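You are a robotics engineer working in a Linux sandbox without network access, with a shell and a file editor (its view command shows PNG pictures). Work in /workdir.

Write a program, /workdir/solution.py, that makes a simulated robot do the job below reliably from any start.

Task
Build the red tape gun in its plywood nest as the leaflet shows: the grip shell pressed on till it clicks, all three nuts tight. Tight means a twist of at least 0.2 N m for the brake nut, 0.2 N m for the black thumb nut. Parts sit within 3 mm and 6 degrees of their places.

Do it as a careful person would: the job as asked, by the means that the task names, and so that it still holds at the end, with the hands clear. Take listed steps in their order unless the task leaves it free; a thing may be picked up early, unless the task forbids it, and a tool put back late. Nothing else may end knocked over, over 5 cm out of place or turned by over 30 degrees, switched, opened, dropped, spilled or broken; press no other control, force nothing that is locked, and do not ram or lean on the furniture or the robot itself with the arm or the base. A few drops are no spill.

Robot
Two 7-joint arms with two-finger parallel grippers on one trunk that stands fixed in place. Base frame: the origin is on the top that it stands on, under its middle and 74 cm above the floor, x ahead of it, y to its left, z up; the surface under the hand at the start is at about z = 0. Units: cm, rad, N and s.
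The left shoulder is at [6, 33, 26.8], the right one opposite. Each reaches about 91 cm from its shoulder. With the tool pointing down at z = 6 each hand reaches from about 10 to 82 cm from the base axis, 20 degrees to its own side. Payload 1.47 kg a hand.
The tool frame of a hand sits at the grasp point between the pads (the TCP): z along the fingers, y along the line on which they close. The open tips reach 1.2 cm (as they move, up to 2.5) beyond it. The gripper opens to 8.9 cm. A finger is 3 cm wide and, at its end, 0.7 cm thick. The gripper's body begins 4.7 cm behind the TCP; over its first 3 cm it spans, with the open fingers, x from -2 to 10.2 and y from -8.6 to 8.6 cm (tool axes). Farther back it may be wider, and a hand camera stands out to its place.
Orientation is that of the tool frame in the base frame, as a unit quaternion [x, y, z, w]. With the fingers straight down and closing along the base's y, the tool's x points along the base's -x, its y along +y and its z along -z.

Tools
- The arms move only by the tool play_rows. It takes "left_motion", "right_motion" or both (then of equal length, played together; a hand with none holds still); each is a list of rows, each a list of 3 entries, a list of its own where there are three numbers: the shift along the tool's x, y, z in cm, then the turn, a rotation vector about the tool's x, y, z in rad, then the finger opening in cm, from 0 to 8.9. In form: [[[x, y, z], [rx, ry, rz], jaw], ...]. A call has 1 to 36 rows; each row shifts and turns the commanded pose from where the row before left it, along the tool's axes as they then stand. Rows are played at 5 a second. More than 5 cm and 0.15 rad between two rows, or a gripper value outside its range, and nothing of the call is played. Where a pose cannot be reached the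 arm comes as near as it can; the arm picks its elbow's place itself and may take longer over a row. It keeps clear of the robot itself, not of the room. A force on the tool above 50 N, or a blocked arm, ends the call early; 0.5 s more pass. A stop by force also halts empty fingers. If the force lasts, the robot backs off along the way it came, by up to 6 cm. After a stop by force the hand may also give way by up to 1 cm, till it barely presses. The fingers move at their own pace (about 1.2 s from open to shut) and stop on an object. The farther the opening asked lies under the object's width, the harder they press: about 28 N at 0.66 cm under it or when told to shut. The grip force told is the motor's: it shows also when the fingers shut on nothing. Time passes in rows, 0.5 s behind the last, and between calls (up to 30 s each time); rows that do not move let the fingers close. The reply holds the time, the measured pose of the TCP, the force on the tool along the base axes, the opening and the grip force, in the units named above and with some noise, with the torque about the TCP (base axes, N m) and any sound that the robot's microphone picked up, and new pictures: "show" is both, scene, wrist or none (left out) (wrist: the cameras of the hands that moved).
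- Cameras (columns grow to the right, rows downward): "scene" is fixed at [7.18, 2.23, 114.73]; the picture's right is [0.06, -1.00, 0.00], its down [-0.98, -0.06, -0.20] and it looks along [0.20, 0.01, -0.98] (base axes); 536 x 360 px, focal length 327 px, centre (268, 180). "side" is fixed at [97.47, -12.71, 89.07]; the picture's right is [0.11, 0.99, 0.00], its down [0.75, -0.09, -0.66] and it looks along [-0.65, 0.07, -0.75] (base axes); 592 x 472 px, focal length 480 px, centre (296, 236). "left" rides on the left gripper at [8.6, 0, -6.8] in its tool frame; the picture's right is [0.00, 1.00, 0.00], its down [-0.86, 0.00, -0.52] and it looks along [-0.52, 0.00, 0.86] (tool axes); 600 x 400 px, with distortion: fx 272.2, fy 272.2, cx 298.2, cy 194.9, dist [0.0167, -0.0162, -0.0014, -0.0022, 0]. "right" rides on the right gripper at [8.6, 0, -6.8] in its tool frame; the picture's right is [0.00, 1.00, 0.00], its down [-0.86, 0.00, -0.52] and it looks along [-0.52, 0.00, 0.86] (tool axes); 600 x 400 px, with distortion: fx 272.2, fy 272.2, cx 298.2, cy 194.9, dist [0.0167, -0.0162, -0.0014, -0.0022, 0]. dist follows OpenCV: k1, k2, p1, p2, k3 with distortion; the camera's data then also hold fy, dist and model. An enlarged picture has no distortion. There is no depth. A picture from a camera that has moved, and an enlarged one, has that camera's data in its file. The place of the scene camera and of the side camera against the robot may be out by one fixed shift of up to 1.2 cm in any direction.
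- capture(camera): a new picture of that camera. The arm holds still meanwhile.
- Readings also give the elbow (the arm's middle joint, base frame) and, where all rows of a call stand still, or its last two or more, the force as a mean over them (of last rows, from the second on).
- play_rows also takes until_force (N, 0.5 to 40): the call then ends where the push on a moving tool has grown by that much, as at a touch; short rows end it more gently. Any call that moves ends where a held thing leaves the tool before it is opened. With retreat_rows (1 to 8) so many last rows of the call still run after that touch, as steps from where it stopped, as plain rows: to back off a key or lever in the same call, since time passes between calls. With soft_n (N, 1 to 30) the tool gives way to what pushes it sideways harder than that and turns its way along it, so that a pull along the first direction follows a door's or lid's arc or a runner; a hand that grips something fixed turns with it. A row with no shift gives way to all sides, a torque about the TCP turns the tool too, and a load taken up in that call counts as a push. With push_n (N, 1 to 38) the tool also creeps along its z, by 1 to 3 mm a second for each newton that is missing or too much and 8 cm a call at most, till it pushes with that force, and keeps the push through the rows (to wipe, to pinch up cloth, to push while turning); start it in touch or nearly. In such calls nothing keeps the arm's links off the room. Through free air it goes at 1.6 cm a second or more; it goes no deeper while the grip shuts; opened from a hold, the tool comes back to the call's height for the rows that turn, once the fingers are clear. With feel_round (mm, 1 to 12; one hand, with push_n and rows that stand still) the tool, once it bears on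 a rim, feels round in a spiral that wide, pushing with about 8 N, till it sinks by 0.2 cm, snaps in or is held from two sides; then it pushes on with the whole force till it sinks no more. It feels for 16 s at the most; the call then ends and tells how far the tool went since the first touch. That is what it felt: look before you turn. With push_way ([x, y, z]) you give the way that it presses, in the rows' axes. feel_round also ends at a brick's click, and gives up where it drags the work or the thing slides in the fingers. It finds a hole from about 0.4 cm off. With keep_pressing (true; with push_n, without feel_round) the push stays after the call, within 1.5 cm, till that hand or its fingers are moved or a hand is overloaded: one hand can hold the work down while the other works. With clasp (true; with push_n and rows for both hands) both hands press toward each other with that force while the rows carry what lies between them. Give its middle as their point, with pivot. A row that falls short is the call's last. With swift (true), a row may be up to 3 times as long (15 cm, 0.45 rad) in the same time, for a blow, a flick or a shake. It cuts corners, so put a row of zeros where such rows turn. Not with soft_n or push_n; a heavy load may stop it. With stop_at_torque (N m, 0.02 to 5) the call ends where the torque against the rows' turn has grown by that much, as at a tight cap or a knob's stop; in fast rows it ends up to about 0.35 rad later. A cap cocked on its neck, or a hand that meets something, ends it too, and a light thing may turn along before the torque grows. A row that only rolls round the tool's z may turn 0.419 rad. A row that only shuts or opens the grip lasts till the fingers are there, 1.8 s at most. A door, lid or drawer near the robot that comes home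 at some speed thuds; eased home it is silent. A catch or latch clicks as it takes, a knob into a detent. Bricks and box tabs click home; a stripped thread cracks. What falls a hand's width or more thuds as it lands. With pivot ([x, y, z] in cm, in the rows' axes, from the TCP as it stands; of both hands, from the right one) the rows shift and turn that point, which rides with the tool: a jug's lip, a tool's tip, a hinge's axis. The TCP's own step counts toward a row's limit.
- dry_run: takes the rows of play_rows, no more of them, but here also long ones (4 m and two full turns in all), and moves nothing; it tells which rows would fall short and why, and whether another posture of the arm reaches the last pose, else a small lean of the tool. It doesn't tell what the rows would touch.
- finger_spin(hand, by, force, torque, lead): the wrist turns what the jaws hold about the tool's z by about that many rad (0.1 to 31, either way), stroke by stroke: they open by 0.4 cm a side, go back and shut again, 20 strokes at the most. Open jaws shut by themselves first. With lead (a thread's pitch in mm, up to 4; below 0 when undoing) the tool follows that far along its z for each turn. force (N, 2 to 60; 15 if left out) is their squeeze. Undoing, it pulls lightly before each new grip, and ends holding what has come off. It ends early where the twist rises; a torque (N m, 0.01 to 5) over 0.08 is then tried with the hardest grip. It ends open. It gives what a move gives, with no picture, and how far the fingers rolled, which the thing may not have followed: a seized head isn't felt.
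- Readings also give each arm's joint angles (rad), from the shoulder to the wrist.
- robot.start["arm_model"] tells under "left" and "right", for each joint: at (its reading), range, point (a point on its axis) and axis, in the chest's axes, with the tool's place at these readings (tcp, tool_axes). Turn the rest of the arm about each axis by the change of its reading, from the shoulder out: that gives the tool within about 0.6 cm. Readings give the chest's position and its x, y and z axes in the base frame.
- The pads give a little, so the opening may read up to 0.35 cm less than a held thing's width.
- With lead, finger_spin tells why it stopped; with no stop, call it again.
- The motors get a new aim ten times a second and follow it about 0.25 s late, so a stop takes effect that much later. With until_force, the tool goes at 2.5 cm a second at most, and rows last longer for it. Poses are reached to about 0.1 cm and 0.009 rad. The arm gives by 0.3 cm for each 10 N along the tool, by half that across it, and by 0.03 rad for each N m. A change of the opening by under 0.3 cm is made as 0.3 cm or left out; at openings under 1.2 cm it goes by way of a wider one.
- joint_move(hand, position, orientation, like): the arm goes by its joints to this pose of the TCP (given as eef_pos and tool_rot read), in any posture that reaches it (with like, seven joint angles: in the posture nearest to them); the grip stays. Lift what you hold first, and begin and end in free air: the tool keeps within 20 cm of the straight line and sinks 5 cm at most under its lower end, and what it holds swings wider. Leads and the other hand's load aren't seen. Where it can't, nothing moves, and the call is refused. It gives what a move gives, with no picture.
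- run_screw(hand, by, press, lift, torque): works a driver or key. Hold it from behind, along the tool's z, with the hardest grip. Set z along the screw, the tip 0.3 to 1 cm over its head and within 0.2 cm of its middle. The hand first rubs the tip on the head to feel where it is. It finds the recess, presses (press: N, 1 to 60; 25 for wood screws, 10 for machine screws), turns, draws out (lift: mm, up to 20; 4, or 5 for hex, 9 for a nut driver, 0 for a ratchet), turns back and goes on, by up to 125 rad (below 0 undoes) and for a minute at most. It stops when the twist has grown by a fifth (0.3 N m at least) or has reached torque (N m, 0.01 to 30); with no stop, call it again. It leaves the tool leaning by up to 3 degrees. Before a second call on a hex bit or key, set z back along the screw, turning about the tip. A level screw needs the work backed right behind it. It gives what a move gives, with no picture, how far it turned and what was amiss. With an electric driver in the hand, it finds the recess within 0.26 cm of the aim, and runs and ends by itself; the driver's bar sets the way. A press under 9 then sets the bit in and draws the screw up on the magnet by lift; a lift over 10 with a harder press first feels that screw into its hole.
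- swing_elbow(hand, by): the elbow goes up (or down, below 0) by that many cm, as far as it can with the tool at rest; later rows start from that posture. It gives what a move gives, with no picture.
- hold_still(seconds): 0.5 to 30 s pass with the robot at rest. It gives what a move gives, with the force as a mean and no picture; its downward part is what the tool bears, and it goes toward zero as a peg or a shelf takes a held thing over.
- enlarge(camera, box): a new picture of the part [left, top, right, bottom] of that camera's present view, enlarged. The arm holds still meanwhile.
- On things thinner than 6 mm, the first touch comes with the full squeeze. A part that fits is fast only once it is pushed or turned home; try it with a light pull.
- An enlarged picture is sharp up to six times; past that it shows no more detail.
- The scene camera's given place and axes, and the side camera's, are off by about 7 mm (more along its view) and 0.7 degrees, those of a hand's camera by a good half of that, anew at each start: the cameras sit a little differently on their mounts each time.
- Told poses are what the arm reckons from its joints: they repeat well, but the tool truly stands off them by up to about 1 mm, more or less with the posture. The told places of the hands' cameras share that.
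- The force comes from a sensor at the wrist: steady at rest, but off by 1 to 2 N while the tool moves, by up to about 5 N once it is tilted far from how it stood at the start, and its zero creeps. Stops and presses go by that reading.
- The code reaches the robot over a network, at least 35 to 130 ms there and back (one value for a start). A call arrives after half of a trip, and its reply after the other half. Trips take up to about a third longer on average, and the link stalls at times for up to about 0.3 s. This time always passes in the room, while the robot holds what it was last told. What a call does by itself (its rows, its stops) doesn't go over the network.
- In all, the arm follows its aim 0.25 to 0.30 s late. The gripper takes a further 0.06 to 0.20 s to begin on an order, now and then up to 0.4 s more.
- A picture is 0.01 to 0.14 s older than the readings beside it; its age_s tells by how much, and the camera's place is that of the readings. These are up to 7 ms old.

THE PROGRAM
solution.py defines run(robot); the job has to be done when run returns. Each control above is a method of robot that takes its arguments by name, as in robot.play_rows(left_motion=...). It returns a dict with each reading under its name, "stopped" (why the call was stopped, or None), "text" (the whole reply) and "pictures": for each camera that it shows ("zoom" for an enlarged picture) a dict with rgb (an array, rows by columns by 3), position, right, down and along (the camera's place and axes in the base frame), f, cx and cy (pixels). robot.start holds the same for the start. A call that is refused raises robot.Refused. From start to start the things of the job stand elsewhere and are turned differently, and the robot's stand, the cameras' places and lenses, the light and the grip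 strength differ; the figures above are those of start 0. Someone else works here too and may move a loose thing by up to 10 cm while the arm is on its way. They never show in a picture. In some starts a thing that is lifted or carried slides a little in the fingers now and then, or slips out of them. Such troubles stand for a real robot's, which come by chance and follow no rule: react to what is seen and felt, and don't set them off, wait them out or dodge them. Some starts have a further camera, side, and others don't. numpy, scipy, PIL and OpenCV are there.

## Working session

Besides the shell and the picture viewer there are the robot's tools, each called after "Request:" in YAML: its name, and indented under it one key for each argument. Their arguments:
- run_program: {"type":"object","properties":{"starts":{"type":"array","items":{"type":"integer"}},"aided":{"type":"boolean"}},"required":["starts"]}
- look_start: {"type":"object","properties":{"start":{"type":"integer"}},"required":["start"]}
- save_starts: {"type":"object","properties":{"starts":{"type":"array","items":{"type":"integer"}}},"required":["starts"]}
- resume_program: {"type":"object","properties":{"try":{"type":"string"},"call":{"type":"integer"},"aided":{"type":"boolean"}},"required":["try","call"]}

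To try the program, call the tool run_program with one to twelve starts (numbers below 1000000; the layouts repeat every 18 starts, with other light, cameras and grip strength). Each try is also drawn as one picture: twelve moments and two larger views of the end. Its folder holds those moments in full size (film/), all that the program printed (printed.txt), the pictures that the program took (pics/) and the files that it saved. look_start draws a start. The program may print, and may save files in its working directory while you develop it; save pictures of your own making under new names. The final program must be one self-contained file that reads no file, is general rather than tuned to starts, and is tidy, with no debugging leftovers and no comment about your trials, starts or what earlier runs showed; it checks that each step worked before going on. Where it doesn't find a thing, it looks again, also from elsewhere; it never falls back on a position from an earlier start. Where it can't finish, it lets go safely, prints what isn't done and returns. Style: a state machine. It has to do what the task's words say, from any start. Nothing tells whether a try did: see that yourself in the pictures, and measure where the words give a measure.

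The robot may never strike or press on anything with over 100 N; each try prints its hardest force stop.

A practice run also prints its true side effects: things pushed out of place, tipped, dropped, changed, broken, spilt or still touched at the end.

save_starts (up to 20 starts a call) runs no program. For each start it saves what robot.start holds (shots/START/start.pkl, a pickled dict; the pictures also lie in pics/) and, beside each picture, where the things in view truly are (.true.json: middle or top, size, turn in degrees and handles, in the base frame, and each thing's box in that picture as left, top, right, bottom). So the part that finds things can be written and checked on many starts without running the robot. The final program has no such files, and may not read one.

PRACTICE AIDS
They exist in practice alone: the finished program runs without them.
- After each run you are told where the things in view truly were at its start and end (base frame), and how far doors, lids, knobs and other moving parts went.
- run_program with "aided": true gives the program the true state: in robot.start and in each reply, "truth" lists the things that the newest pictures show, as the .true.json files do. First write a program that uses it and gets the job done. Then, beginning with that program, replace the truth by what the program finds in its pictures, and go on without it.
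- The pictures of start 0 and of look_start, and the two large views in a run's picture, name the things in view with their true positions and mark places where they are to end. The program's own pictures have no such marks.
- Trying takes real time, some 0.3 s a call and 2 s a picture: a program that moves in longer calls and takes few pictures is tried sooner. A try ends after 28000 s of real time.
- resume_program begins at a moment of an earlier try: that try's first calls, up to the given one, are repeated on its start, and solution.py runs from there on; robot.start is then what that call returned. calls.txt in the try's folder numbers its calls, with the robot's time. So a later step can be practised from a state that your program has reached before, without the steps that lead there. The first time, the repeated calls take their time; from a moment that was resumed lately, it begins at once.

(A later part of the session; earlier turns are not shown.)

Request:
run_program:
  starts: [1,3,6,8]
  aided: true

```text
start 1: the program ran to its end; ended at 791 s after 389 calls; force stops 0; side effects: none; picture: runs/019_start1/film.png
truly, at the start (base frame, cm): brake pad middle [16.6, 18.2, 2.0], turned -91.0 degrees; tape hub middle [27.0, -44.6, 2.0], turned 173.0 degrees; blue tape roll middle [11.6, -50.3, 2.4], turned -98.0 degrees; brake spring middle [43.3, 1.4, 0.6], turned -105.0 degrees; brass washer middle [16.4, 6.4, 2.0], turned -91.0 degrees; tape guide middle [30.7, 15.3, 3.5], turned 130.0 degrees; tape wiper middle [47.5, 12.1, 2.5], turned -175.0 degrees; rubber roller middle [24.8, 2.8, 3.5], turned -81.0 degrees; spacer sleeve middle [39.9, 24.6, 2.6], turned 43.0 degrees; spacer sleeve middle [41.9, 19.3, 2.6], turned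 94.0 degrees; side plate middle [44.2, -43.8, 1.4], turned -96.0 degrees; brake nut middle [22.9, -26.6, 0.8], turned -147.0 degrees; black thumb nut middle [21.9, -34.6, 0.8], turned -35.0 degrees; black thumb nut middle [47.8, -21.5, 0.8], turned -60.0 degrees; grip shell middle [33.1, -58.0, 0.9], turned -81.0 degrees; tape gun leaflet middle [62.3, -11.8, 13.3], turned -90.0 degrees
truly, at the end (base frame, cm): brake pad middle [16.6, 18.2, 2.0], turned -91.0 degrees; tape hub middle [27.0, -44.6, 2.0], turned 173.0 degrees; blue tape roll middle [11.6, -50.3, 2.4], turned -98.0 degrees; brake spring middle [43.3, 1.4, 0.6], turned -105.0 degrees; brass washer middle [16.4, 6.4, 2.0], turned -91.0 degrees; tape guide middle [30.7, 15.3, 3.5], turned 130.0 degrees; tape wiper middle [47.5, 12.1, 2.5], turned -175.0 degrees; rubber roller middle [24.8, 2.8, 3.5], turned -81.0 degrees; spacer sleeve middle [39.9, 24.6, 2.6], turned 43.0 degrees; spacer sleeve middle [41.9, 19.3, 2.6], turned 94.0 degrees; side plate middle [44.2, -43.8, 1.4], turned -96.0 degrees; brake nut middle [22.9, -26.6, 0.8], turned -147.0 degrees; black thumb nut middle [21.9, -34.6, 0.8], turned -35.0 degrees; black thumb nut middle [47.8, -21.5, 0.8], turned -60.0 degrees; grip shell middle [35.6, -63.5, 0.9], turned -82.0 degrees; short divider middle [28.0, -75.5, 3.9], turned -90.0 degrees
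Not done, still to fit: grip shell, tape wiper, tape guide, rubber roller, spacer sleeve, spacer sleeve, side plate, black thumb nut, black thumb nut, brake pad
 last: report 389

start 3: the program ran to its end; ended at 1012 s after 392 calls; force stops 0; side effects: none; picture: runs/019_start3/film.png
truly, at the start (base frame, cm): brake pad middle [28.2, 15.8, 2.0], turned -89.0 degrees; tape hub middle [21.3, -19.6, 2.0], turned 127.0 degrees; blue tape roll middle [13.4, -49.8, 2.4], turned -42.0 degrees; brake spring middle [33.5, 12.6, 1.6], turned -98.0 degrees; brass washer middle [28.5, 4.0, 2.0], turned -89.0 degrees; tape guide middle [28.8, 24.0, 2.5], turned -43.0 degrees; tape wiper middle [17.4, -7.7, 2.5], turned 0.0 degrees; rubber roller middle [14.3, 3.7, 2.5], turned 153.0 degrees; spacer sleeve middle [23.3, -8.4, 2.6], turned 135.0 degrees; spacer sleeve middle [51.0, 7.9, 0.6], turned 91.0 degrees; side plate middle [44.7, -40.9, 1.4], turned -90.0 degrees; brake nut middle [37.8, -36.7, 0.8], turned -111.0 degrees; black thumb nut middle [55.2, -41.9, 0.8], turned -166.0 degrees; black thumb nut middle [41.3, -51.4, 0.8], turned -97.0 degrees; grip shell middle [55.4, -54.6, 0.9], turned 127.0 degrees; peg board middle [36.6, 10.0, 1.2], turned -89.0 degrees
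truly, at the end (base frame, cm): brake pad middle [28.2, 15.8, 2.0], turned -89.0 degrees; tape hub middle [21.3, -19.6, 2.0], turned 127.0 degrees; blue tape roll middle [13.4, -49.8, 2.4], turned -42.0 degrees; brake spring middle [33.5, 12.6, 1.6], turned -98.0 degrees; brass washer middle [28.5, 4.0, 2.0], turned -89.0 degrees; tape guide middle [26.0, 26.2, 1.2], turned 29.0 degrees; tape wiper middle [43.1, -26.7, 3.9], turned -90.0 degrees; rubber roller middle [14.3, 3.7, 2.5], turned 153.0 degrees; spacer sleeve middle [23.3, -8.4, 2.6], turned 135.0 degrees; spacer sleeve middle [51.0, 7.9, 0.6], turned 91.0 degrees; side plate middle [44.7, -40.9, 1.4], turned -90.0 degrees; brake nut middle [37.8, -36.7, 0.8], turned -111.0 degrees; black thumb nut middle [55.2, -41.9, 0.8], turned -166.0 degrees; black thumb nut middle [41.3, -51.4, 0.8], turned -97.0 degrees; grip shell middle [32.7, -10.1, 3.6], turned -90.0 degrees; short divider middle [28.0, -75.5, 3.9], turned -90.0 degrees
TROUBLE tape guide approach no hand can take the tape guide
TROUBLE tape guide approach no hand can take the tape guide
TROUBLE tape guide approach no hand can take the tape guide
TROUBLE tape guide approach no hand can take the tape guide
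TROUBLE tape guide approach no hand can take the tape guide
TROUBLE tape guide approach no hand can take the tape guide
TROUBLE tape guide approach no hand can take the tape guide
Not done, still to fit: tape guide, rubber roller, spacer sleeve, spacer sleeve, side plate, black thumb nut, black thumb nut, brake pad, tape hub, tape roll, b
 last: report 392

start 6: the program ran to its end; ended at 1902 s after 1104 calls; force stops 0; side effects: none; picture: runs/019_start6/film.png
truly, at the start (base frame, cm): brake pad middle [28.4, 18.0, 2.0], turned -97.0 degrees; tape hub middle [22.8, -36.1, 2.0], turned 101.0 degrees; blue tape roll middle [21.7, -61.7, 2.4], turned -30.0 degrees; brake spring middle [45.4, 16.3, 1.6], turned 0.0 degrees; brass washer middle [27.0, 6.2, 2.0], turned -97.0 degrees; tape guide middle [14.3, 27.7, 2.5], turned -4.0 degrees; tape wiper middle [45.1, 8.4, 3.5], turned 52.0 degrees; rubber roller middle [56.7, 23.0, 2.5], turned -6.0 degrees; spacer sleeve middle [12.6, 16.6, 2.6], turned 10.0 degrees; spacer sleeve middle [42.1, -1.9, 1.8], turned -137.0 degrees; side plate middle [44.4, -44.5, 1.4], turned -96.0 degrees; brake nut middle [49.8, -58.3, 0.8], turned 50.0 degrees; black thumb nut middle [21.5, -18.4, 0.8], turned 39.0 degrees; black thumb nut middle [42.1, -55.2, 0.8], turned 31.0 degrees; grip shell middle [60.3, -46.0, 0.9], turned 77.0 degrees; tape gun leaflet middle [60.1, -12.8, 13.3], turned -90.0 degrees
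truly, at the end (base frame, cm): brake pad middle [28.4, 18.0, 2.0], turned -97.0 degrees; tape hub middle [22.8, -36.1, 2.0], turned 101.0 degrees; blue tape roll middle [21.7, -61.7, 2.4], turned -30.0 degrees; brake spring middle [45.4, 16.3, 1.6], turned 0.0 degrees; brass washer middle [27.0, 6.2, 2.0], turned -97.0 degrees; tape guide middle [14.3, 27.7, 2.5], turned -4.0 degrees; tape wiper middle [45.1, 8.4, 3.5], turned 52.0 degrees; rubber roller middle [56.7, 23.0, 2.5], turned -6.0 degrees; spacer sleeve middle [12.6, 16.6, 2.6], turned 10.0 degrees; spacer sleeve middle [42.1, -1.9, 1.8], turned -137.0 degrees; side plate middle [44.4, -44.5, 1.4], turned -96.0 degrees; brake nut middle [49.8, -58.3, 0.8], turned 50.0 degrees; black thumb nut middle [21.5, -18.4, 0.8], turned 39.0 degrees; black thumb nut middle [42.1, -55.2, 0.8], turned 31.0 degrees; grip shell middle [36.3, -26.2, 2.3], turned 93.0 degrees
TROUBLE grip shell approach no hand can take the grip shell
TROUBLE grip shell seek the grip shell was not found again
TROUBLE grip shell seek the grip shell was not found again
TROUBLE grip shell seek the grip shell was not found again
TROUBLE grip shell seek the grip shell was not found again
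TROUBLE grip shell seek the right arm found no way to its rest
TROUBLE grip shell finish the right arm found no way to its rest
Not done, still to fit: grip shell, tape wiper, tape guide, rubber roller, spacer sleeve, spacer sleeve, side plate, black thumb nut, black thumb nut, brake pad
 last: report 1104

start 8: the program ran to its end; ended at 1706 s after 918 calls; force stops 0; side effects: none; picture: runs/019_start8/film.png
truly, at the start (base frame, cm): brake pad middle [22.0, 73.3, 2.0], turned -91.0 degrees; tape hub middle [18.1, 16.9, 2.0], turned 17.0 degrees; blue tape roll middle [-1.5, 13.3, 2.4], turned -139.0 degrees; brake spring middle [46.0, 83.2, 0.6], turned 10.0 degrees; brass washer middle [21.7, 61.5, 2.0], turned -91.0 degrees; tape guide middle [13.2, 69.9, 2.5], turned 86.0 degrees; tape wiper middle [39.3, 55.6, 1.7], turned 141.0 degrees; rubber roller middle [17.6, 44.7, 2.5], turned 161.0 degrees; spacer sleeve middle [12.8, 45.0, 2.6], turned -39.0 degrees; spacer sleeve middle [44.1, 68.9, 2.6], turned 170.0 degrees; side plate middle [29.6, 12.5, 1.4], turned -98.0 degrees; brake nut middle [38.1, 16.6, 0.8], turned 9.0 degrees; black thumb nut middle [15.9, -2.6, 0.8], turned -45.0 degrees; black thumb nut middle [48.4, 2.4, 0.8], turned -17.0 degrees; grip shell middle [30.9, -4.3, 0.9], turned 137.0 degrees; long divider middle [35.0, -20.5, 3.9], turned -90.0 degrees
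truly, at the end (base frame, cm): brake pad middle [26.4, 32.3, 1.4], turned -165.0 degrees; tape hub middle [26.5, 32.4, 3.6], turned 18.0 degrees; blue tape roll middle [26.6, 32.5, 4.2], turned 113.0 degrees; brake spring middle [26.5, 32.5, 6.2], turned -29.0 degrees; brass washer middle [26.5, 32.4, 7.0], turned -129.0 degrees; tape guide middle [36.3, 35.7, 3.7], turned -90.0 degrees; tape wiper middle [38.2, 28.3, 3.9], turned -90.0 degrees; rubber roller middle [35.8, 33.6, 3.7], turned 117.0 degrees; spacer sleeve middle [34.7, 28.8, 3.8], turned -84.0 degrees; spacer sleeve middle [32.9, 38.6, 3.8], turned 111.0 degrees; side plate middle [35.4, 33.7, 6.5], turned -90.0 degrees; brake nut middle [26.5, 32.4, 8.0], turned 131.0 degrees; black thumb nut middle [34.7, 28.8, 7.4], turned 9.0 degrees; black thumb nut middle [32.9, 38.6, 7.5], turned 7.0 degrees; grip shell middle [27.7, 44.9, 3.6], turned -90.0 degrees; blue candle bulb box middle [20.5, -64.5, 5.0], turned -94.0 degrees
TROUBLE tape wiper set_down the left arm was stopped on its way: stopped in row 28 (left hand): the arm was blocked; the commanded pose is
TROUBLE brake nut tighten the left arm was stopped on its way: stopped in row 1 (left hand): the arm was blocked (arm near the robot's b
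TROUBLE brake nut tighten the left arm was stopped on its way: stopped in row 2 (left hand): the arm was blocked (arm near the robot's b
Not done, still to fit: brake nut.
 last: report 918
```

```bash
cd /workdir && cat runs/019_start1/out.txt | cut -c1-200 | tail -60; echo ======; cat runs/019_start3/out.txt | cut -c1-200 | tail -90
```

```text
   fit grip shell v79 s=0.43 d=[-0.11 -0.06 -0.  ] r=[ 0.    -0.    -0.038]
   fit grip shell v80 s=0.00 d=[0. 0. 0.] r=[0. 0. 0.]
[265 t=574.4 cpu=76] seek grip shell
   search grip shell (array([ 35.5, -63.5,   0.9]), 0.0) 1
[274 t=591.3 cpu=77] approach grip shell
   pick right w=3.40 tilt=0.00 aside=-1.00 overlap=1.12 tcp=[ 35.3 -62.5   3. ] -> carry
[276 t=594.7 cpu=77] locate grip shell
   fit grip shell v84 s=0.45 d=[-0.14 -0.03 -0.  ] r=[ 0.    -0.    -0.034]
   fit grip shell v85 s=0.00 d=[0. 0. 0.] r=[0. 0. 0.]
[279 t=596.2 cpu=77] seek grip shell
   search grip shell (array([ 35.5, -63.5,   0.9]), 0.0) 1
[288 t=613.2 cpu=78] approach grip shell
   pick right w=3.40 tilt=0.00 aside=-1.00 overlap=1.08 tcp=[ 35.3 -62.5   3.1] -> carry
[290 t=616.5 cpu=78] locate grip shell
   fit grip shell v89 s=0.44 d=[-0.11 -0.05 -0.  ] r=[-0.   -0.   -0.03]
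   fit grip shell v90 s=0.00 d=[0. 0. 0.] r=[0. 0. 0.]
[293 t=618.0 cpu=78] seek grip shell
   search grip shell (array([ 35.5, -63.5,   0.9]), 0.0) 1
[302 t=634.7 cpu=78] approach grip shell
   pick right w=3.40 tilt=0.00 aside=-1.00 overlap=1.12 tcp=[ 35.3 -62.5   3. ] -> carry
[304 t=638.0 cpu=79] locate grip shell
   fit grip shell v94 s=0.43 d=[-0.09 -0.04 -0.  ] r=[-0.    -0.    -0.032]
   fit grip shell v95 s=0.00 d=[0. 0. 0.] r=[0. 0. 0.]
[307 t=639.4 cpu=79] seek grip shell
   search grip shell (array([ 35.4, -63.5,   0.9]), 0.0) 1
[316 t=656.6 cpu=79] approach grip shell
   pick right w=3.40 tilt=0.00 aside=-1.00 overlap=1.14 tcp=[ 35.3 -62.5   3. ] -> carry
[318 t=660.0 cpu=79] locate grip shell
   fit grip shell v99 s=0.44 d=[-0.07 -0.   -0.  ] r=[-0.    -0.    -0.023]
   fit grip shell v100 s=0.00 d=[0. 0. 0.] r=[0. 0. 0.]
[321 t=661.5 cpu=79] seek grip shell
   confirm grip shell [ 35.5 -63.4   0.1] 0.62
   search grip shell (array([ 35.5, -63.5,   0.9]), 0.0) 4
[336 t=695.4 cpu=84] approach grip shell
   pick right w=3.40 tilt=0.00 aside=-1.00 overlap=1.10 tcp=[ 35.3 -62.5   3. ] -> carry
[338 t=701.3 cpu=84] locate grip shell
   fit grip shell v106 s=0.45 d=[-0.09 -0.02 -0.  ] r=[-0.    -0.    -0.011]
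   fit grip shell v107 s=0.00 d=[0. 0. 0.] r=[0. 0. 0.]
[341 t=702.8 cpu=84] seek grip shell
   search grip shell (array([ 35.5, -63.5,   0.9]), 0.0) 1
[350 t=720.1 cpu=85] approach grip shell
   pick right w=3.40 tilt=0.00 aside=-1.00 overlap=1.14 tcp=[ 35.4 -62.5   3. ] -> carry
[352 t=723.3 cpu=85] locate grip shell
   fit grip shell v111 s=0.47 d=[ 0.14 -0.04  0.  ] r=[0.    0.    0.021]
   fit grip shell v112 s=0.00 d=[0. 0. 0.] r=[0. 0. 0.]
[355 t=724.9 cpu=85] seek grip shell
   confirm grip shell [ 35.5 -63.4   0.1] 0.62
   search grip shell (array([ 35.5, -63.5,   0.9]), 0.0) 4
[370 t=758.2 cpu=88] approach grip shell
   pick right w=3.40 tilt=0.00 aside=-1.00 overlap=1.12 tcp=[ 35.3 -62.5   3. ] -> carry
[372 t=764.1 cpu=89] locate grip shell
   fit grip shell v118 s=0.46 d=[ 0.15 -0.02  0.  ] r=[0.    0.    0.024]
   fit grip shell v119 s=0.00 d=[0. 0. 0.] r=[0. 0. 0.]
[375 t=765.6 cpu=89] seek grip shell
   search grip shell (array([ 35.5, -63.5,   0.9]), 0.0) 1
[384 t=782.9 cpu=89] approach grip shell
[384 t=782.9 cpu=89] give_up grip shell
[384 t=782.9 cpu=89] finish grip shell
[389 t=791.0 cpu=89] report grip shell
Not done, still to fit: grip shell, tape wiper, tape guide, rubber roller, spacer sleeve, spacer sleeve, side plate, black thumb nut, black thumb nut, brake pad, tape hub, tape roll, brake spring, bra
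======
   fit tape wiper v61 s=0.49 d=[-0.02 -0.04 -0.02] r=[-0.001 -0.001 -0.   ]
[219 t=442.5 cpu=62] grasp tape wiper
[223 t=449.3 cpu=62] carry tape wiper
[225 t=453.7 cpu=62] align tape wiper
   fit tape wiper v62 s=0.48 d=[0.04 0.01 0.02] r=[ 0.007 -0.002  0.003]
   fit tape wiper v62 s=0.51 d=[-0.07  0.    0.11] r=[ 0.015 -0.011  0.009]
   fit frame v62 s=0.63 d=[-0.01  0.01  0.  ] r=[0.002 0.002 0.002]
   fit tape wiper v64 s=0.48 d=[0.03 0.01 0.02] r=[ 0.006 -0.003  0.003]
   fit tape wiper v64 s=0.49 d=[-0.05  0.01  0.09] r=[ 0.01  -0.009  0.006]
   fit frame v64 s=0.64 d=[ 0.03 -0.02 -0.01] r=[ 0.001  0.001 -0.   ]
[232 t=457.3 cpu=63] engage tape wiper
   mv r to z=9.93 err=[-0.01 -0.02  0.01] rot=[0.001 0.001 0.003] F=[ 0.2 -0.4 -0.1] w=1.04 
   fit tape wiper v66 s=0.47 d=[0.04 0.01 0.02] r=[ 0.006 -0.003  0.003]
   fit tape wiper v66 s=0.48 d=[-0.05  0.01  0.09] r=[ 0.009 -0.009  0.006]
[234 t=459.5 cpu=63] lower tape wiper
   mv r to z=6.78 err=[-0.01  0.02  0.03] rot=[-0.004  0.001  0.002] F=[-0.6 -0.2  2.3] w=1.04 
[235 t=462.7 cpu=63] let_go tape wiper
[237 t=466.1 cpu=63] inspect tape wiper
   fit tape wiper v67 s=0.49 d=[-0.04  0.02 -0.06] r=[0.022] all: 0.49@-0.1 0.49@-0.1 0.24@0.7 0.19@1.2 0.18@2.1 0.18@2.6
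[243 t=471.6 cpu=63] next_part tape wiper
[243 t=471.6 cpu=63] choose_part tape guide
[243 t=471.6 cpu=63] approach tape guide
   pick right w=1.10 tilt=0.00 aside=0.00 overlap=2.02 tcp=[28.  24.4  5.5] -> carry
[245 t=476.6 cpu=63] locate tape guide
   fit tape guide v69 s=0.63 d=[ 0.03 -0.02 -0.01] r=[-0.    -0.    -0.004]
   fit tape guide v70 s=0.61 d=[-0.01  0.   -0.02] r=[0.    0.001 0.   ]
[248 t=477.9 cpu=64] grasp tape guide
   mv r to z=12.47 err=[0.01 0.03 0.11] rot=[ 0.002  0.    -0.   ] F=[-0.1  0.1  0.3] w=0.0 stopped in row 6 (right hand): the held thing left the tool; the commanded pose is now the measured one
TROUBLE tape guide grasp the right arm was stopped on its way: stopped in row 6 (right hand): the held thing left the tool; the command
Trouble in grasp: the right arm was stopped on its way: stopped in row 6 (right hand): the held thing left the tool; the commanded pose is now the measured one
[252 t=484.4 cpu=64] recover tape guide
[254 t=487.6 cpu=64] seek tape guide
   confirm tape guide [25.7 23.2  0.5] 0.63
   search tape guide (array([26. , 26.2,  1.1]), 1.58) 39
[269 t=544.6 cpu=103] approach tape guide
TROUBLE tape guide approach no hand can take the tape guide
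Trouble in approach: no hand can take the tape guide
[269 t=544.6 cpu=103] recover tape guide
[271 t=551.9 cpu=103] seek tape guide
   confirm tape guide [25.7 23.2  0.6] 0.64
   search tape guide (array([26. , 26.3,  1.1]), 1.56) 35
[286 t=610.3 cpu=138] approach tape guide
TROUBLE tape guide approach no hand can take the tape guide
Trouble in approach: no hand can take the tape guide
[286 t=610.3 cpu=138] recover tape guide
[288 t=617.0 cpu=138] seek tape guide
   confirm tape guide [25.7 23.2  0.5] 0.61
   search tape guide (array([26. , 26.3,  1.1]), 1.57) 35
[303 t=674.4 cpu=174] approach tape guide
TROUBLE tape guide approach no hand can take the tape guide
Trouble in approach: no hand can take the tape guide
[303 t=674.4 cpu=174] recover tape guide
[305 t=682.1 cpu=174] seek tape guide
   confirm tape guide [25.7 23.2  0.5] 0.63
   search tape guide (array([26. , 26.2,  1.1]), 1.57) 35
[320 t=739.8 cpu=209] approach tape guide
TROUBLE tape guide approach no hand can take the tape guide
Trouble in approach: no hand can take the tape guide
[320 t=739.8 cpu=209] recover tape guide
[322 t=747.0 cpu=209] seek tape guide
   confirm tape guide [25.7 23.3  0.5] 0.61
   search tape guide (array([26. , 26.2,  1.1]), 1.57) 35
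[337 t=805.7 cpu=244] approach tape guide
TROUBLE tape guide approach no hand can take the tape guide
Trouble in approach: no hand can take the tape guide
[337 t=805.7 cpu=244] recover tape guide
[339 t=812.4 cpu=244] seek tape guide
   confirm tape guide [25.7 23.2  0.5] 0.61
   search tape guide (array([26. , 26.3,  1.1]), 1.57) 41
[354 t=870.8 cpu=286] approach tape guide
TROUBLE tape guide approach no hand can take the tape guide
Trouble in approach: no hand can take the tape guide
[354 t=870.8 cpu=286] recover tape guide
[356 t=877.5 cpu=286] seek tape guide
   confirm tape guide [26.  23.4  0.5] 0.61
   search tape guide (array([26.1, 26.3,  0.8]), 1.6) 34
[371 t=935.6 cpu=320] approach tape guide
TROUBLE tape guide approach no hand can take the tape guide
Trouble in approach: no hand can take the tape guide
[371 t=935.6 cpu=320] recover tape guide
[373 t=942.5 cpu=320] seek tape guide
   confirm tape guide [25.7 23.2  0.6] 0.62
   search tape guide (array([26. , 26.3,  1.1]), 1.57) 32
[388 t=999.9 cpu=353] approach tape guide
TROUBLE tape guide approach no hand can take the tape guide
Trouble in approach: no hand can take the tape guide
[388 t=999.9 cpu=353] give_up tape guide
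[388 t=999.9 cpu=353] finish tape guide
[392 t=1011.6 cpu=353] report tape guide
Not done, still to fit: tape guide, rubber roller, spacer sleeve, spacer sleeve, side plate, black thumb nut, black thumb nut, brake pad, tape hub, tape roll, brake spring, brass washer, brake nut.
```

View /workdir/runs/019_start1/film.png

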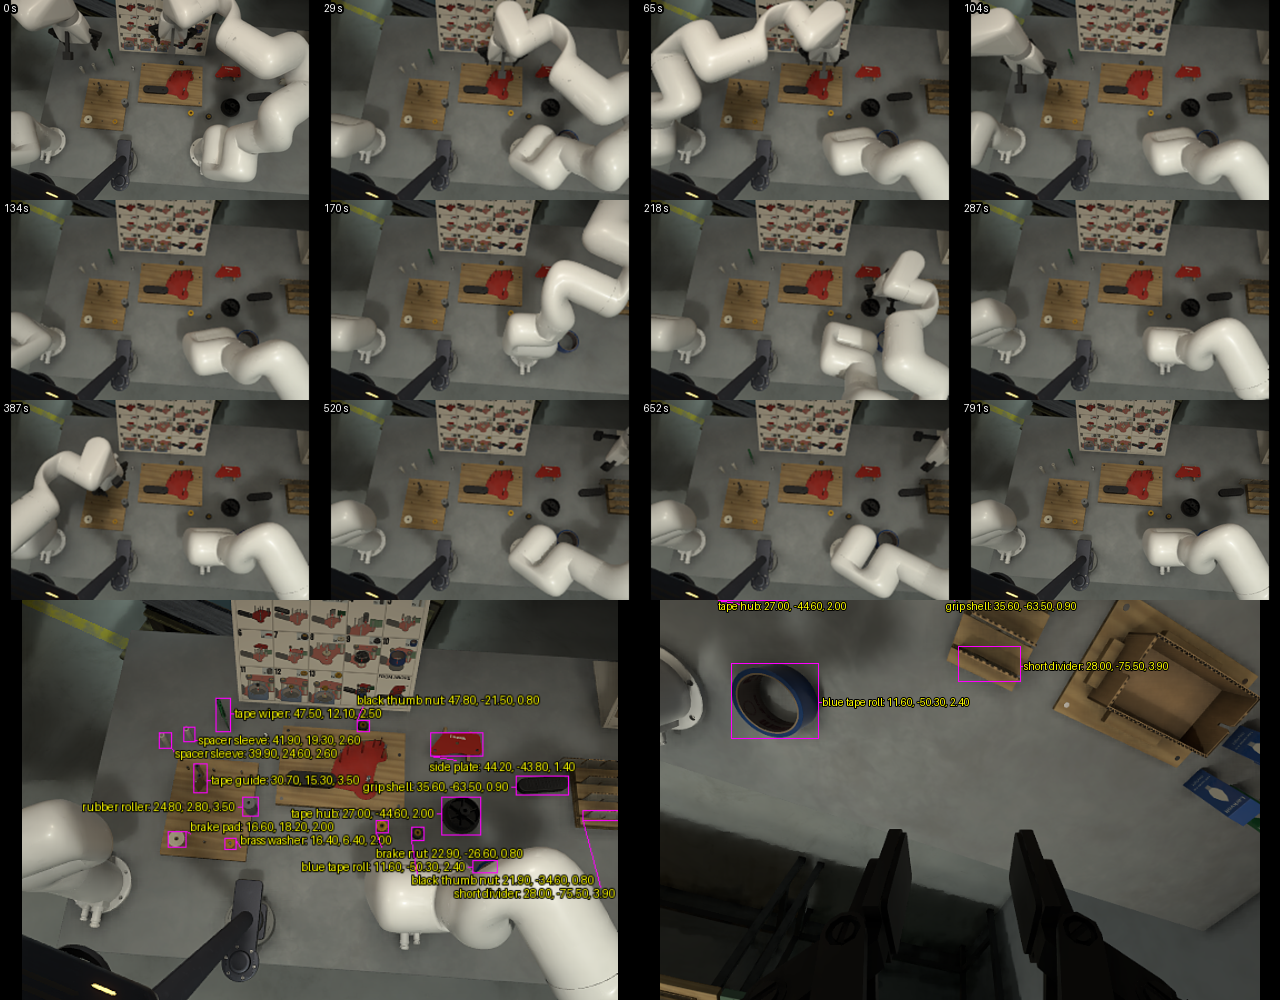

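```bash
cd /workdir && cat runs/019_start6/out.txt | cut -c1-220 | head -150
```

```text
[0 t=0.0 cpu=1] start grip shell
[2 t=2.8 cpu=1] find_frame grip shell
[8 t=12.1 cpu=4] calibrate grip shell
   calib 5 [-0.01  0.5  -0.04] [ 0.003  0.003 -0.008] [ 31.53 -22.71  -0.01] 0.0029 0.66
   calib 5 [-0.29  0.27 -0.44] [-0.01   0.005 -0.001] [ 31.47 -22.69  -0.  ] 0.001 0.63
[45 t=84.1 cpu=6] take_stock grip shell
   search side plate (array([ 44.5, -44.5,   1.4]), 0.0) 1
   search tape roll (array([ 21.7, -61.7,   2.4]), 0.0) 0
   search tape hub (array([ 22.8, -36.1,   1.9]), 0.0) 0
   search tape wiper (array([45. ,  8.5,  3.5]), 0.0) 2
   search brake pad (array([28.4, 18. ,  2.1]), 0.0) 0
   confirm brake nut [ 49.8 -58.4   0. ] 0.82
   search brake nut (array([ 49.8, -58.3,   0.8]), 0.0) 2
   search brass washer (array([27. ,  6.3,  2. ]), 0.0) 0
   search black thumb nut (array([ 42.1, -55.2,   0.7]), 0.0) 0
   search black thumb nut (array([ 21.4, -18.4,   0.8]), 0.0) 0
   search grip shell (array([ 60.4, -46. ,   0.9]), 0.0) 1
   search spacer sleeve (array([12.6, 16.6,  2.6]), 0.0) 0
   confirm spacer sleeve [42.1  0.6  0.9] 0.85
   search spacer sleeve (array([42.1, -1.8,  1.8]), 1.18) 16
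   confirm rubber roller [56.6 23.   0. ] 0.77
   search rubber roller (array([56.6, 23. ,  2.4]), 0.0) 2
   search tape guide (array([14.1, 27.8,  2.5]), 0.0) 1
   confirm brake spring [45.6 -3.1  1.8] 0.0
   search brake spring None 3
[131 t=290.1 cpu=42] take_stock grip shell
   confirm brake spring [ -0.9 -33.3   0. ] 0.0
   confirm brake spring [27.7 -3.6  2. ] 0.0
   confirm brake spring [ -2.6 -30.1   0.7] 0.0
   search brake spring None 7
[237 t=440.1 cpu=50] take_stock grip shell
   confirm brake spring [ -2.3 -33.3  -0. ] 0.37
   confirm brake spring [ -0.5 -32.7   0.6] 0.38
   search brake spring None 6
[328 t=572.7 cpu=57] choose_part grip shell
[328 t=572.7 cpu=57] approach grip shell
   pick right w=3.40 tilt=0.00 aside=0.00 overlap=1.22 tcp=[ 60.4 -46.    2.9] -> carry
[332 t=586.4 cpu=57] locate grip shell
   fit grip shell v81 s=0.44 d=[-0.02 -0.04  0.  ] r=[-0.     0.001 -0.004]
   fit grip shell v82 s=0.40 d=[0.02 0.05 0.  ] r=[-0.  0. -0.]
[335 t=587.8 cpu=57] grasp grip shell
[339 t=594.1 cpu=57] carry grip shell
   SOUND heard thud
   mv r to z=8.38 err=[  2.67 -16.84   9.52] rot=[-0.003 -0.006 -1.819] F=[ 0.  -0.1  0.4] w=0.0 stopped in row 20 (right hand): the held thing left the tool; the commanded pose is now the measured one
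TROUBLE grip shell carry the right arm was stopped on its way: stopped in row 20 (right hand): the held thing left the tool; the comman
Trouble in carry: the right arm was stopped on its way: stopped in row 20 (right hand): the held thing left the tool; the commanded pose is now the measured one
[341 t=598.6 cpu=57] recover grip shell
[343 t=601.4 cpu=57] seek grip shell
   confirm grip shell [ 36.5 -26.    1.4] 0.42
   confirm grip shell [ 36.5 -26.1   1.4] 0.4
   confirm grip shell [ 36.4 -26.1   1.4] 0.41
   search grip shell None 9
   confirm grip shell [ -6.5 -31.7   0. ] 0.0
   search grip shell None 7
TROUBLE grip shell seek the grip shell was not found again
Trouble in seek: the grip shell was not found again
[481 t=808.9 cpu=77] recover grip shell
[483 t=811.7 cpu=77] seek grip shell
   confirm grip shell [ 36.5 -26.1   1.4] 0.43
   confirm grip shell [ 36.5 -26.1   1.4] 0.44
   confirm grip shell [ 36.5 -26.1   1.4] 0.44
   search grip shell None 9
   confirm grip shell [ 36.4 -26.2   1.4] 0.43
   confirm grip shell [ 36.5 -26.3   1.4] 0.44
   confirm grip shell [ 73.5 -53.8  -0. ] 0.0
   search grip shell None 9
TROUBLE grip shell seek the grip shell was not found again
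Trouble in seek: the grip shell was not found again
[614 t=1040.8 cpu=97] recover grip shell
[616 t=1043.5 cpu=97] seek grip shell
   confirm grip shell [ 36.4 -26.    1.4] 0.44
   confirm grip shell [ 36.4 -26.    1.4] 0.41
   confirm grip shell [ 36.4 -26.1   1.4] 0.45
   search grip shell (array([ 36.4, -26.1,   2.3]), 0.0) 10
[646 t=1102.8 cpu=107] approach grip shell
TROUBLE grip shell approach no hand can take the grip shell
Trouble in approach: no hand can take the grip shell
[646 t=1102.8 cpu=108] recover grip shell
[648 t=1106.2 cpu=108] seek grip shell
   confirm grip shell [ 36.5 -26.    1.4] 0.45
   confirm grip shell [ 36.5 -26.    1.4] 0.42
   confirm grip shell [ 36.4 -26.    1.4] 0.44
   search grip shell None 10
   confirm grip shell [ 36.5 -26.2   1.4] 0.43
   confirm grip shell [ -7.4 -46.8   0. ] 0.0
   confirm grip shell [ -3.7 -39.    0. ] 0.0
   search grip shell None 7
TROUBLE grip shell seek the grip shell was not found again
Trouble in seek: the grip shell was not found again
[775 t=1341.4 cpu=126] recover grip shell
[777 t=1344.1 cpu=126] seek grip shell
   confirm grip shell [ 36.5 -26.1   1.4] 0.41
   confirm grip shell [ 36.2 -26.1   1.4] 0.44
   confirm grip shell [ 48.1 -26.5  -0. ] 0.0
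   search grip shell None 8
   search grip shell None 5
TROUBLE grip shell seek the grip shell was not found again
Trouble in seek: the grip shell was not found again
[863 t=1507.5 cpu=141] recover grip shell
[865 t=1514.9 cpu=141] seek grip shell
   confirm grip shell [ 36.5 -26.1   1.4] 0.45
   confirm grip shell [ 36.5 -26.1   1.4] 0.42
   confirm grip shell [ 36.2 -26.1   1.4] 0.44
   search grip shell None 9
   confirm grip shell [ 36.5 -26.1   1.4] 0.45
   search grip shell None 8
TROUBLE grip shell seek the grip shell was not found again
Trouble in seek: the grip shell was not found again
[970 t=1702.2 cpu=159] recover grip shell
[972 t=1705.1 cpu=159] seek grip shell
   confirm grip shell [ 36.5 -26.1   1.4] 0.43
   confirm grip shell [ 36.2 -26.1   1.4] 0.44
   confirm grip shell [ 48.1 -26.8  -0. ] 0.0
   search grip shell None 9
   confirm grip shell [ -9.7 -10.1  -0. ] 0.0
   confirm grip shell [-6.4 23.9  0. ] 0.0
   search grip shell None 7
TROUBLE grip shell seek the grip shell was not found again
Trouble in seek: the grip shell was not found again
[1088 t=1895.3 cpu=176] recover grip shell
[1090 t=1898.0 cpu=176] seek grip shell
TROUBLE grip shell seek the right arm found no way to its rest
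Trouble in seek: the right arm found no way to its rest
[1098 t=1898.0 cpu=177] give_up grip shell
[1098 t=1898.0 cpu=177] finish grip shell
TROUBLE grip shell finish the right arm found no way to its rest
Trouble in finish: the right arm found no way to its rest
[1104 t=1901.3 cpu=177] report grip shell
Not done, still to fit: grip shell, tape wiper, tape guide, rubber roller, spacer sleeve, spacer sleeve, side plate, black thumb nut, black thumb nut, brake pad, tape hub, tape roll, brake spring, brass washer, brake nut
```

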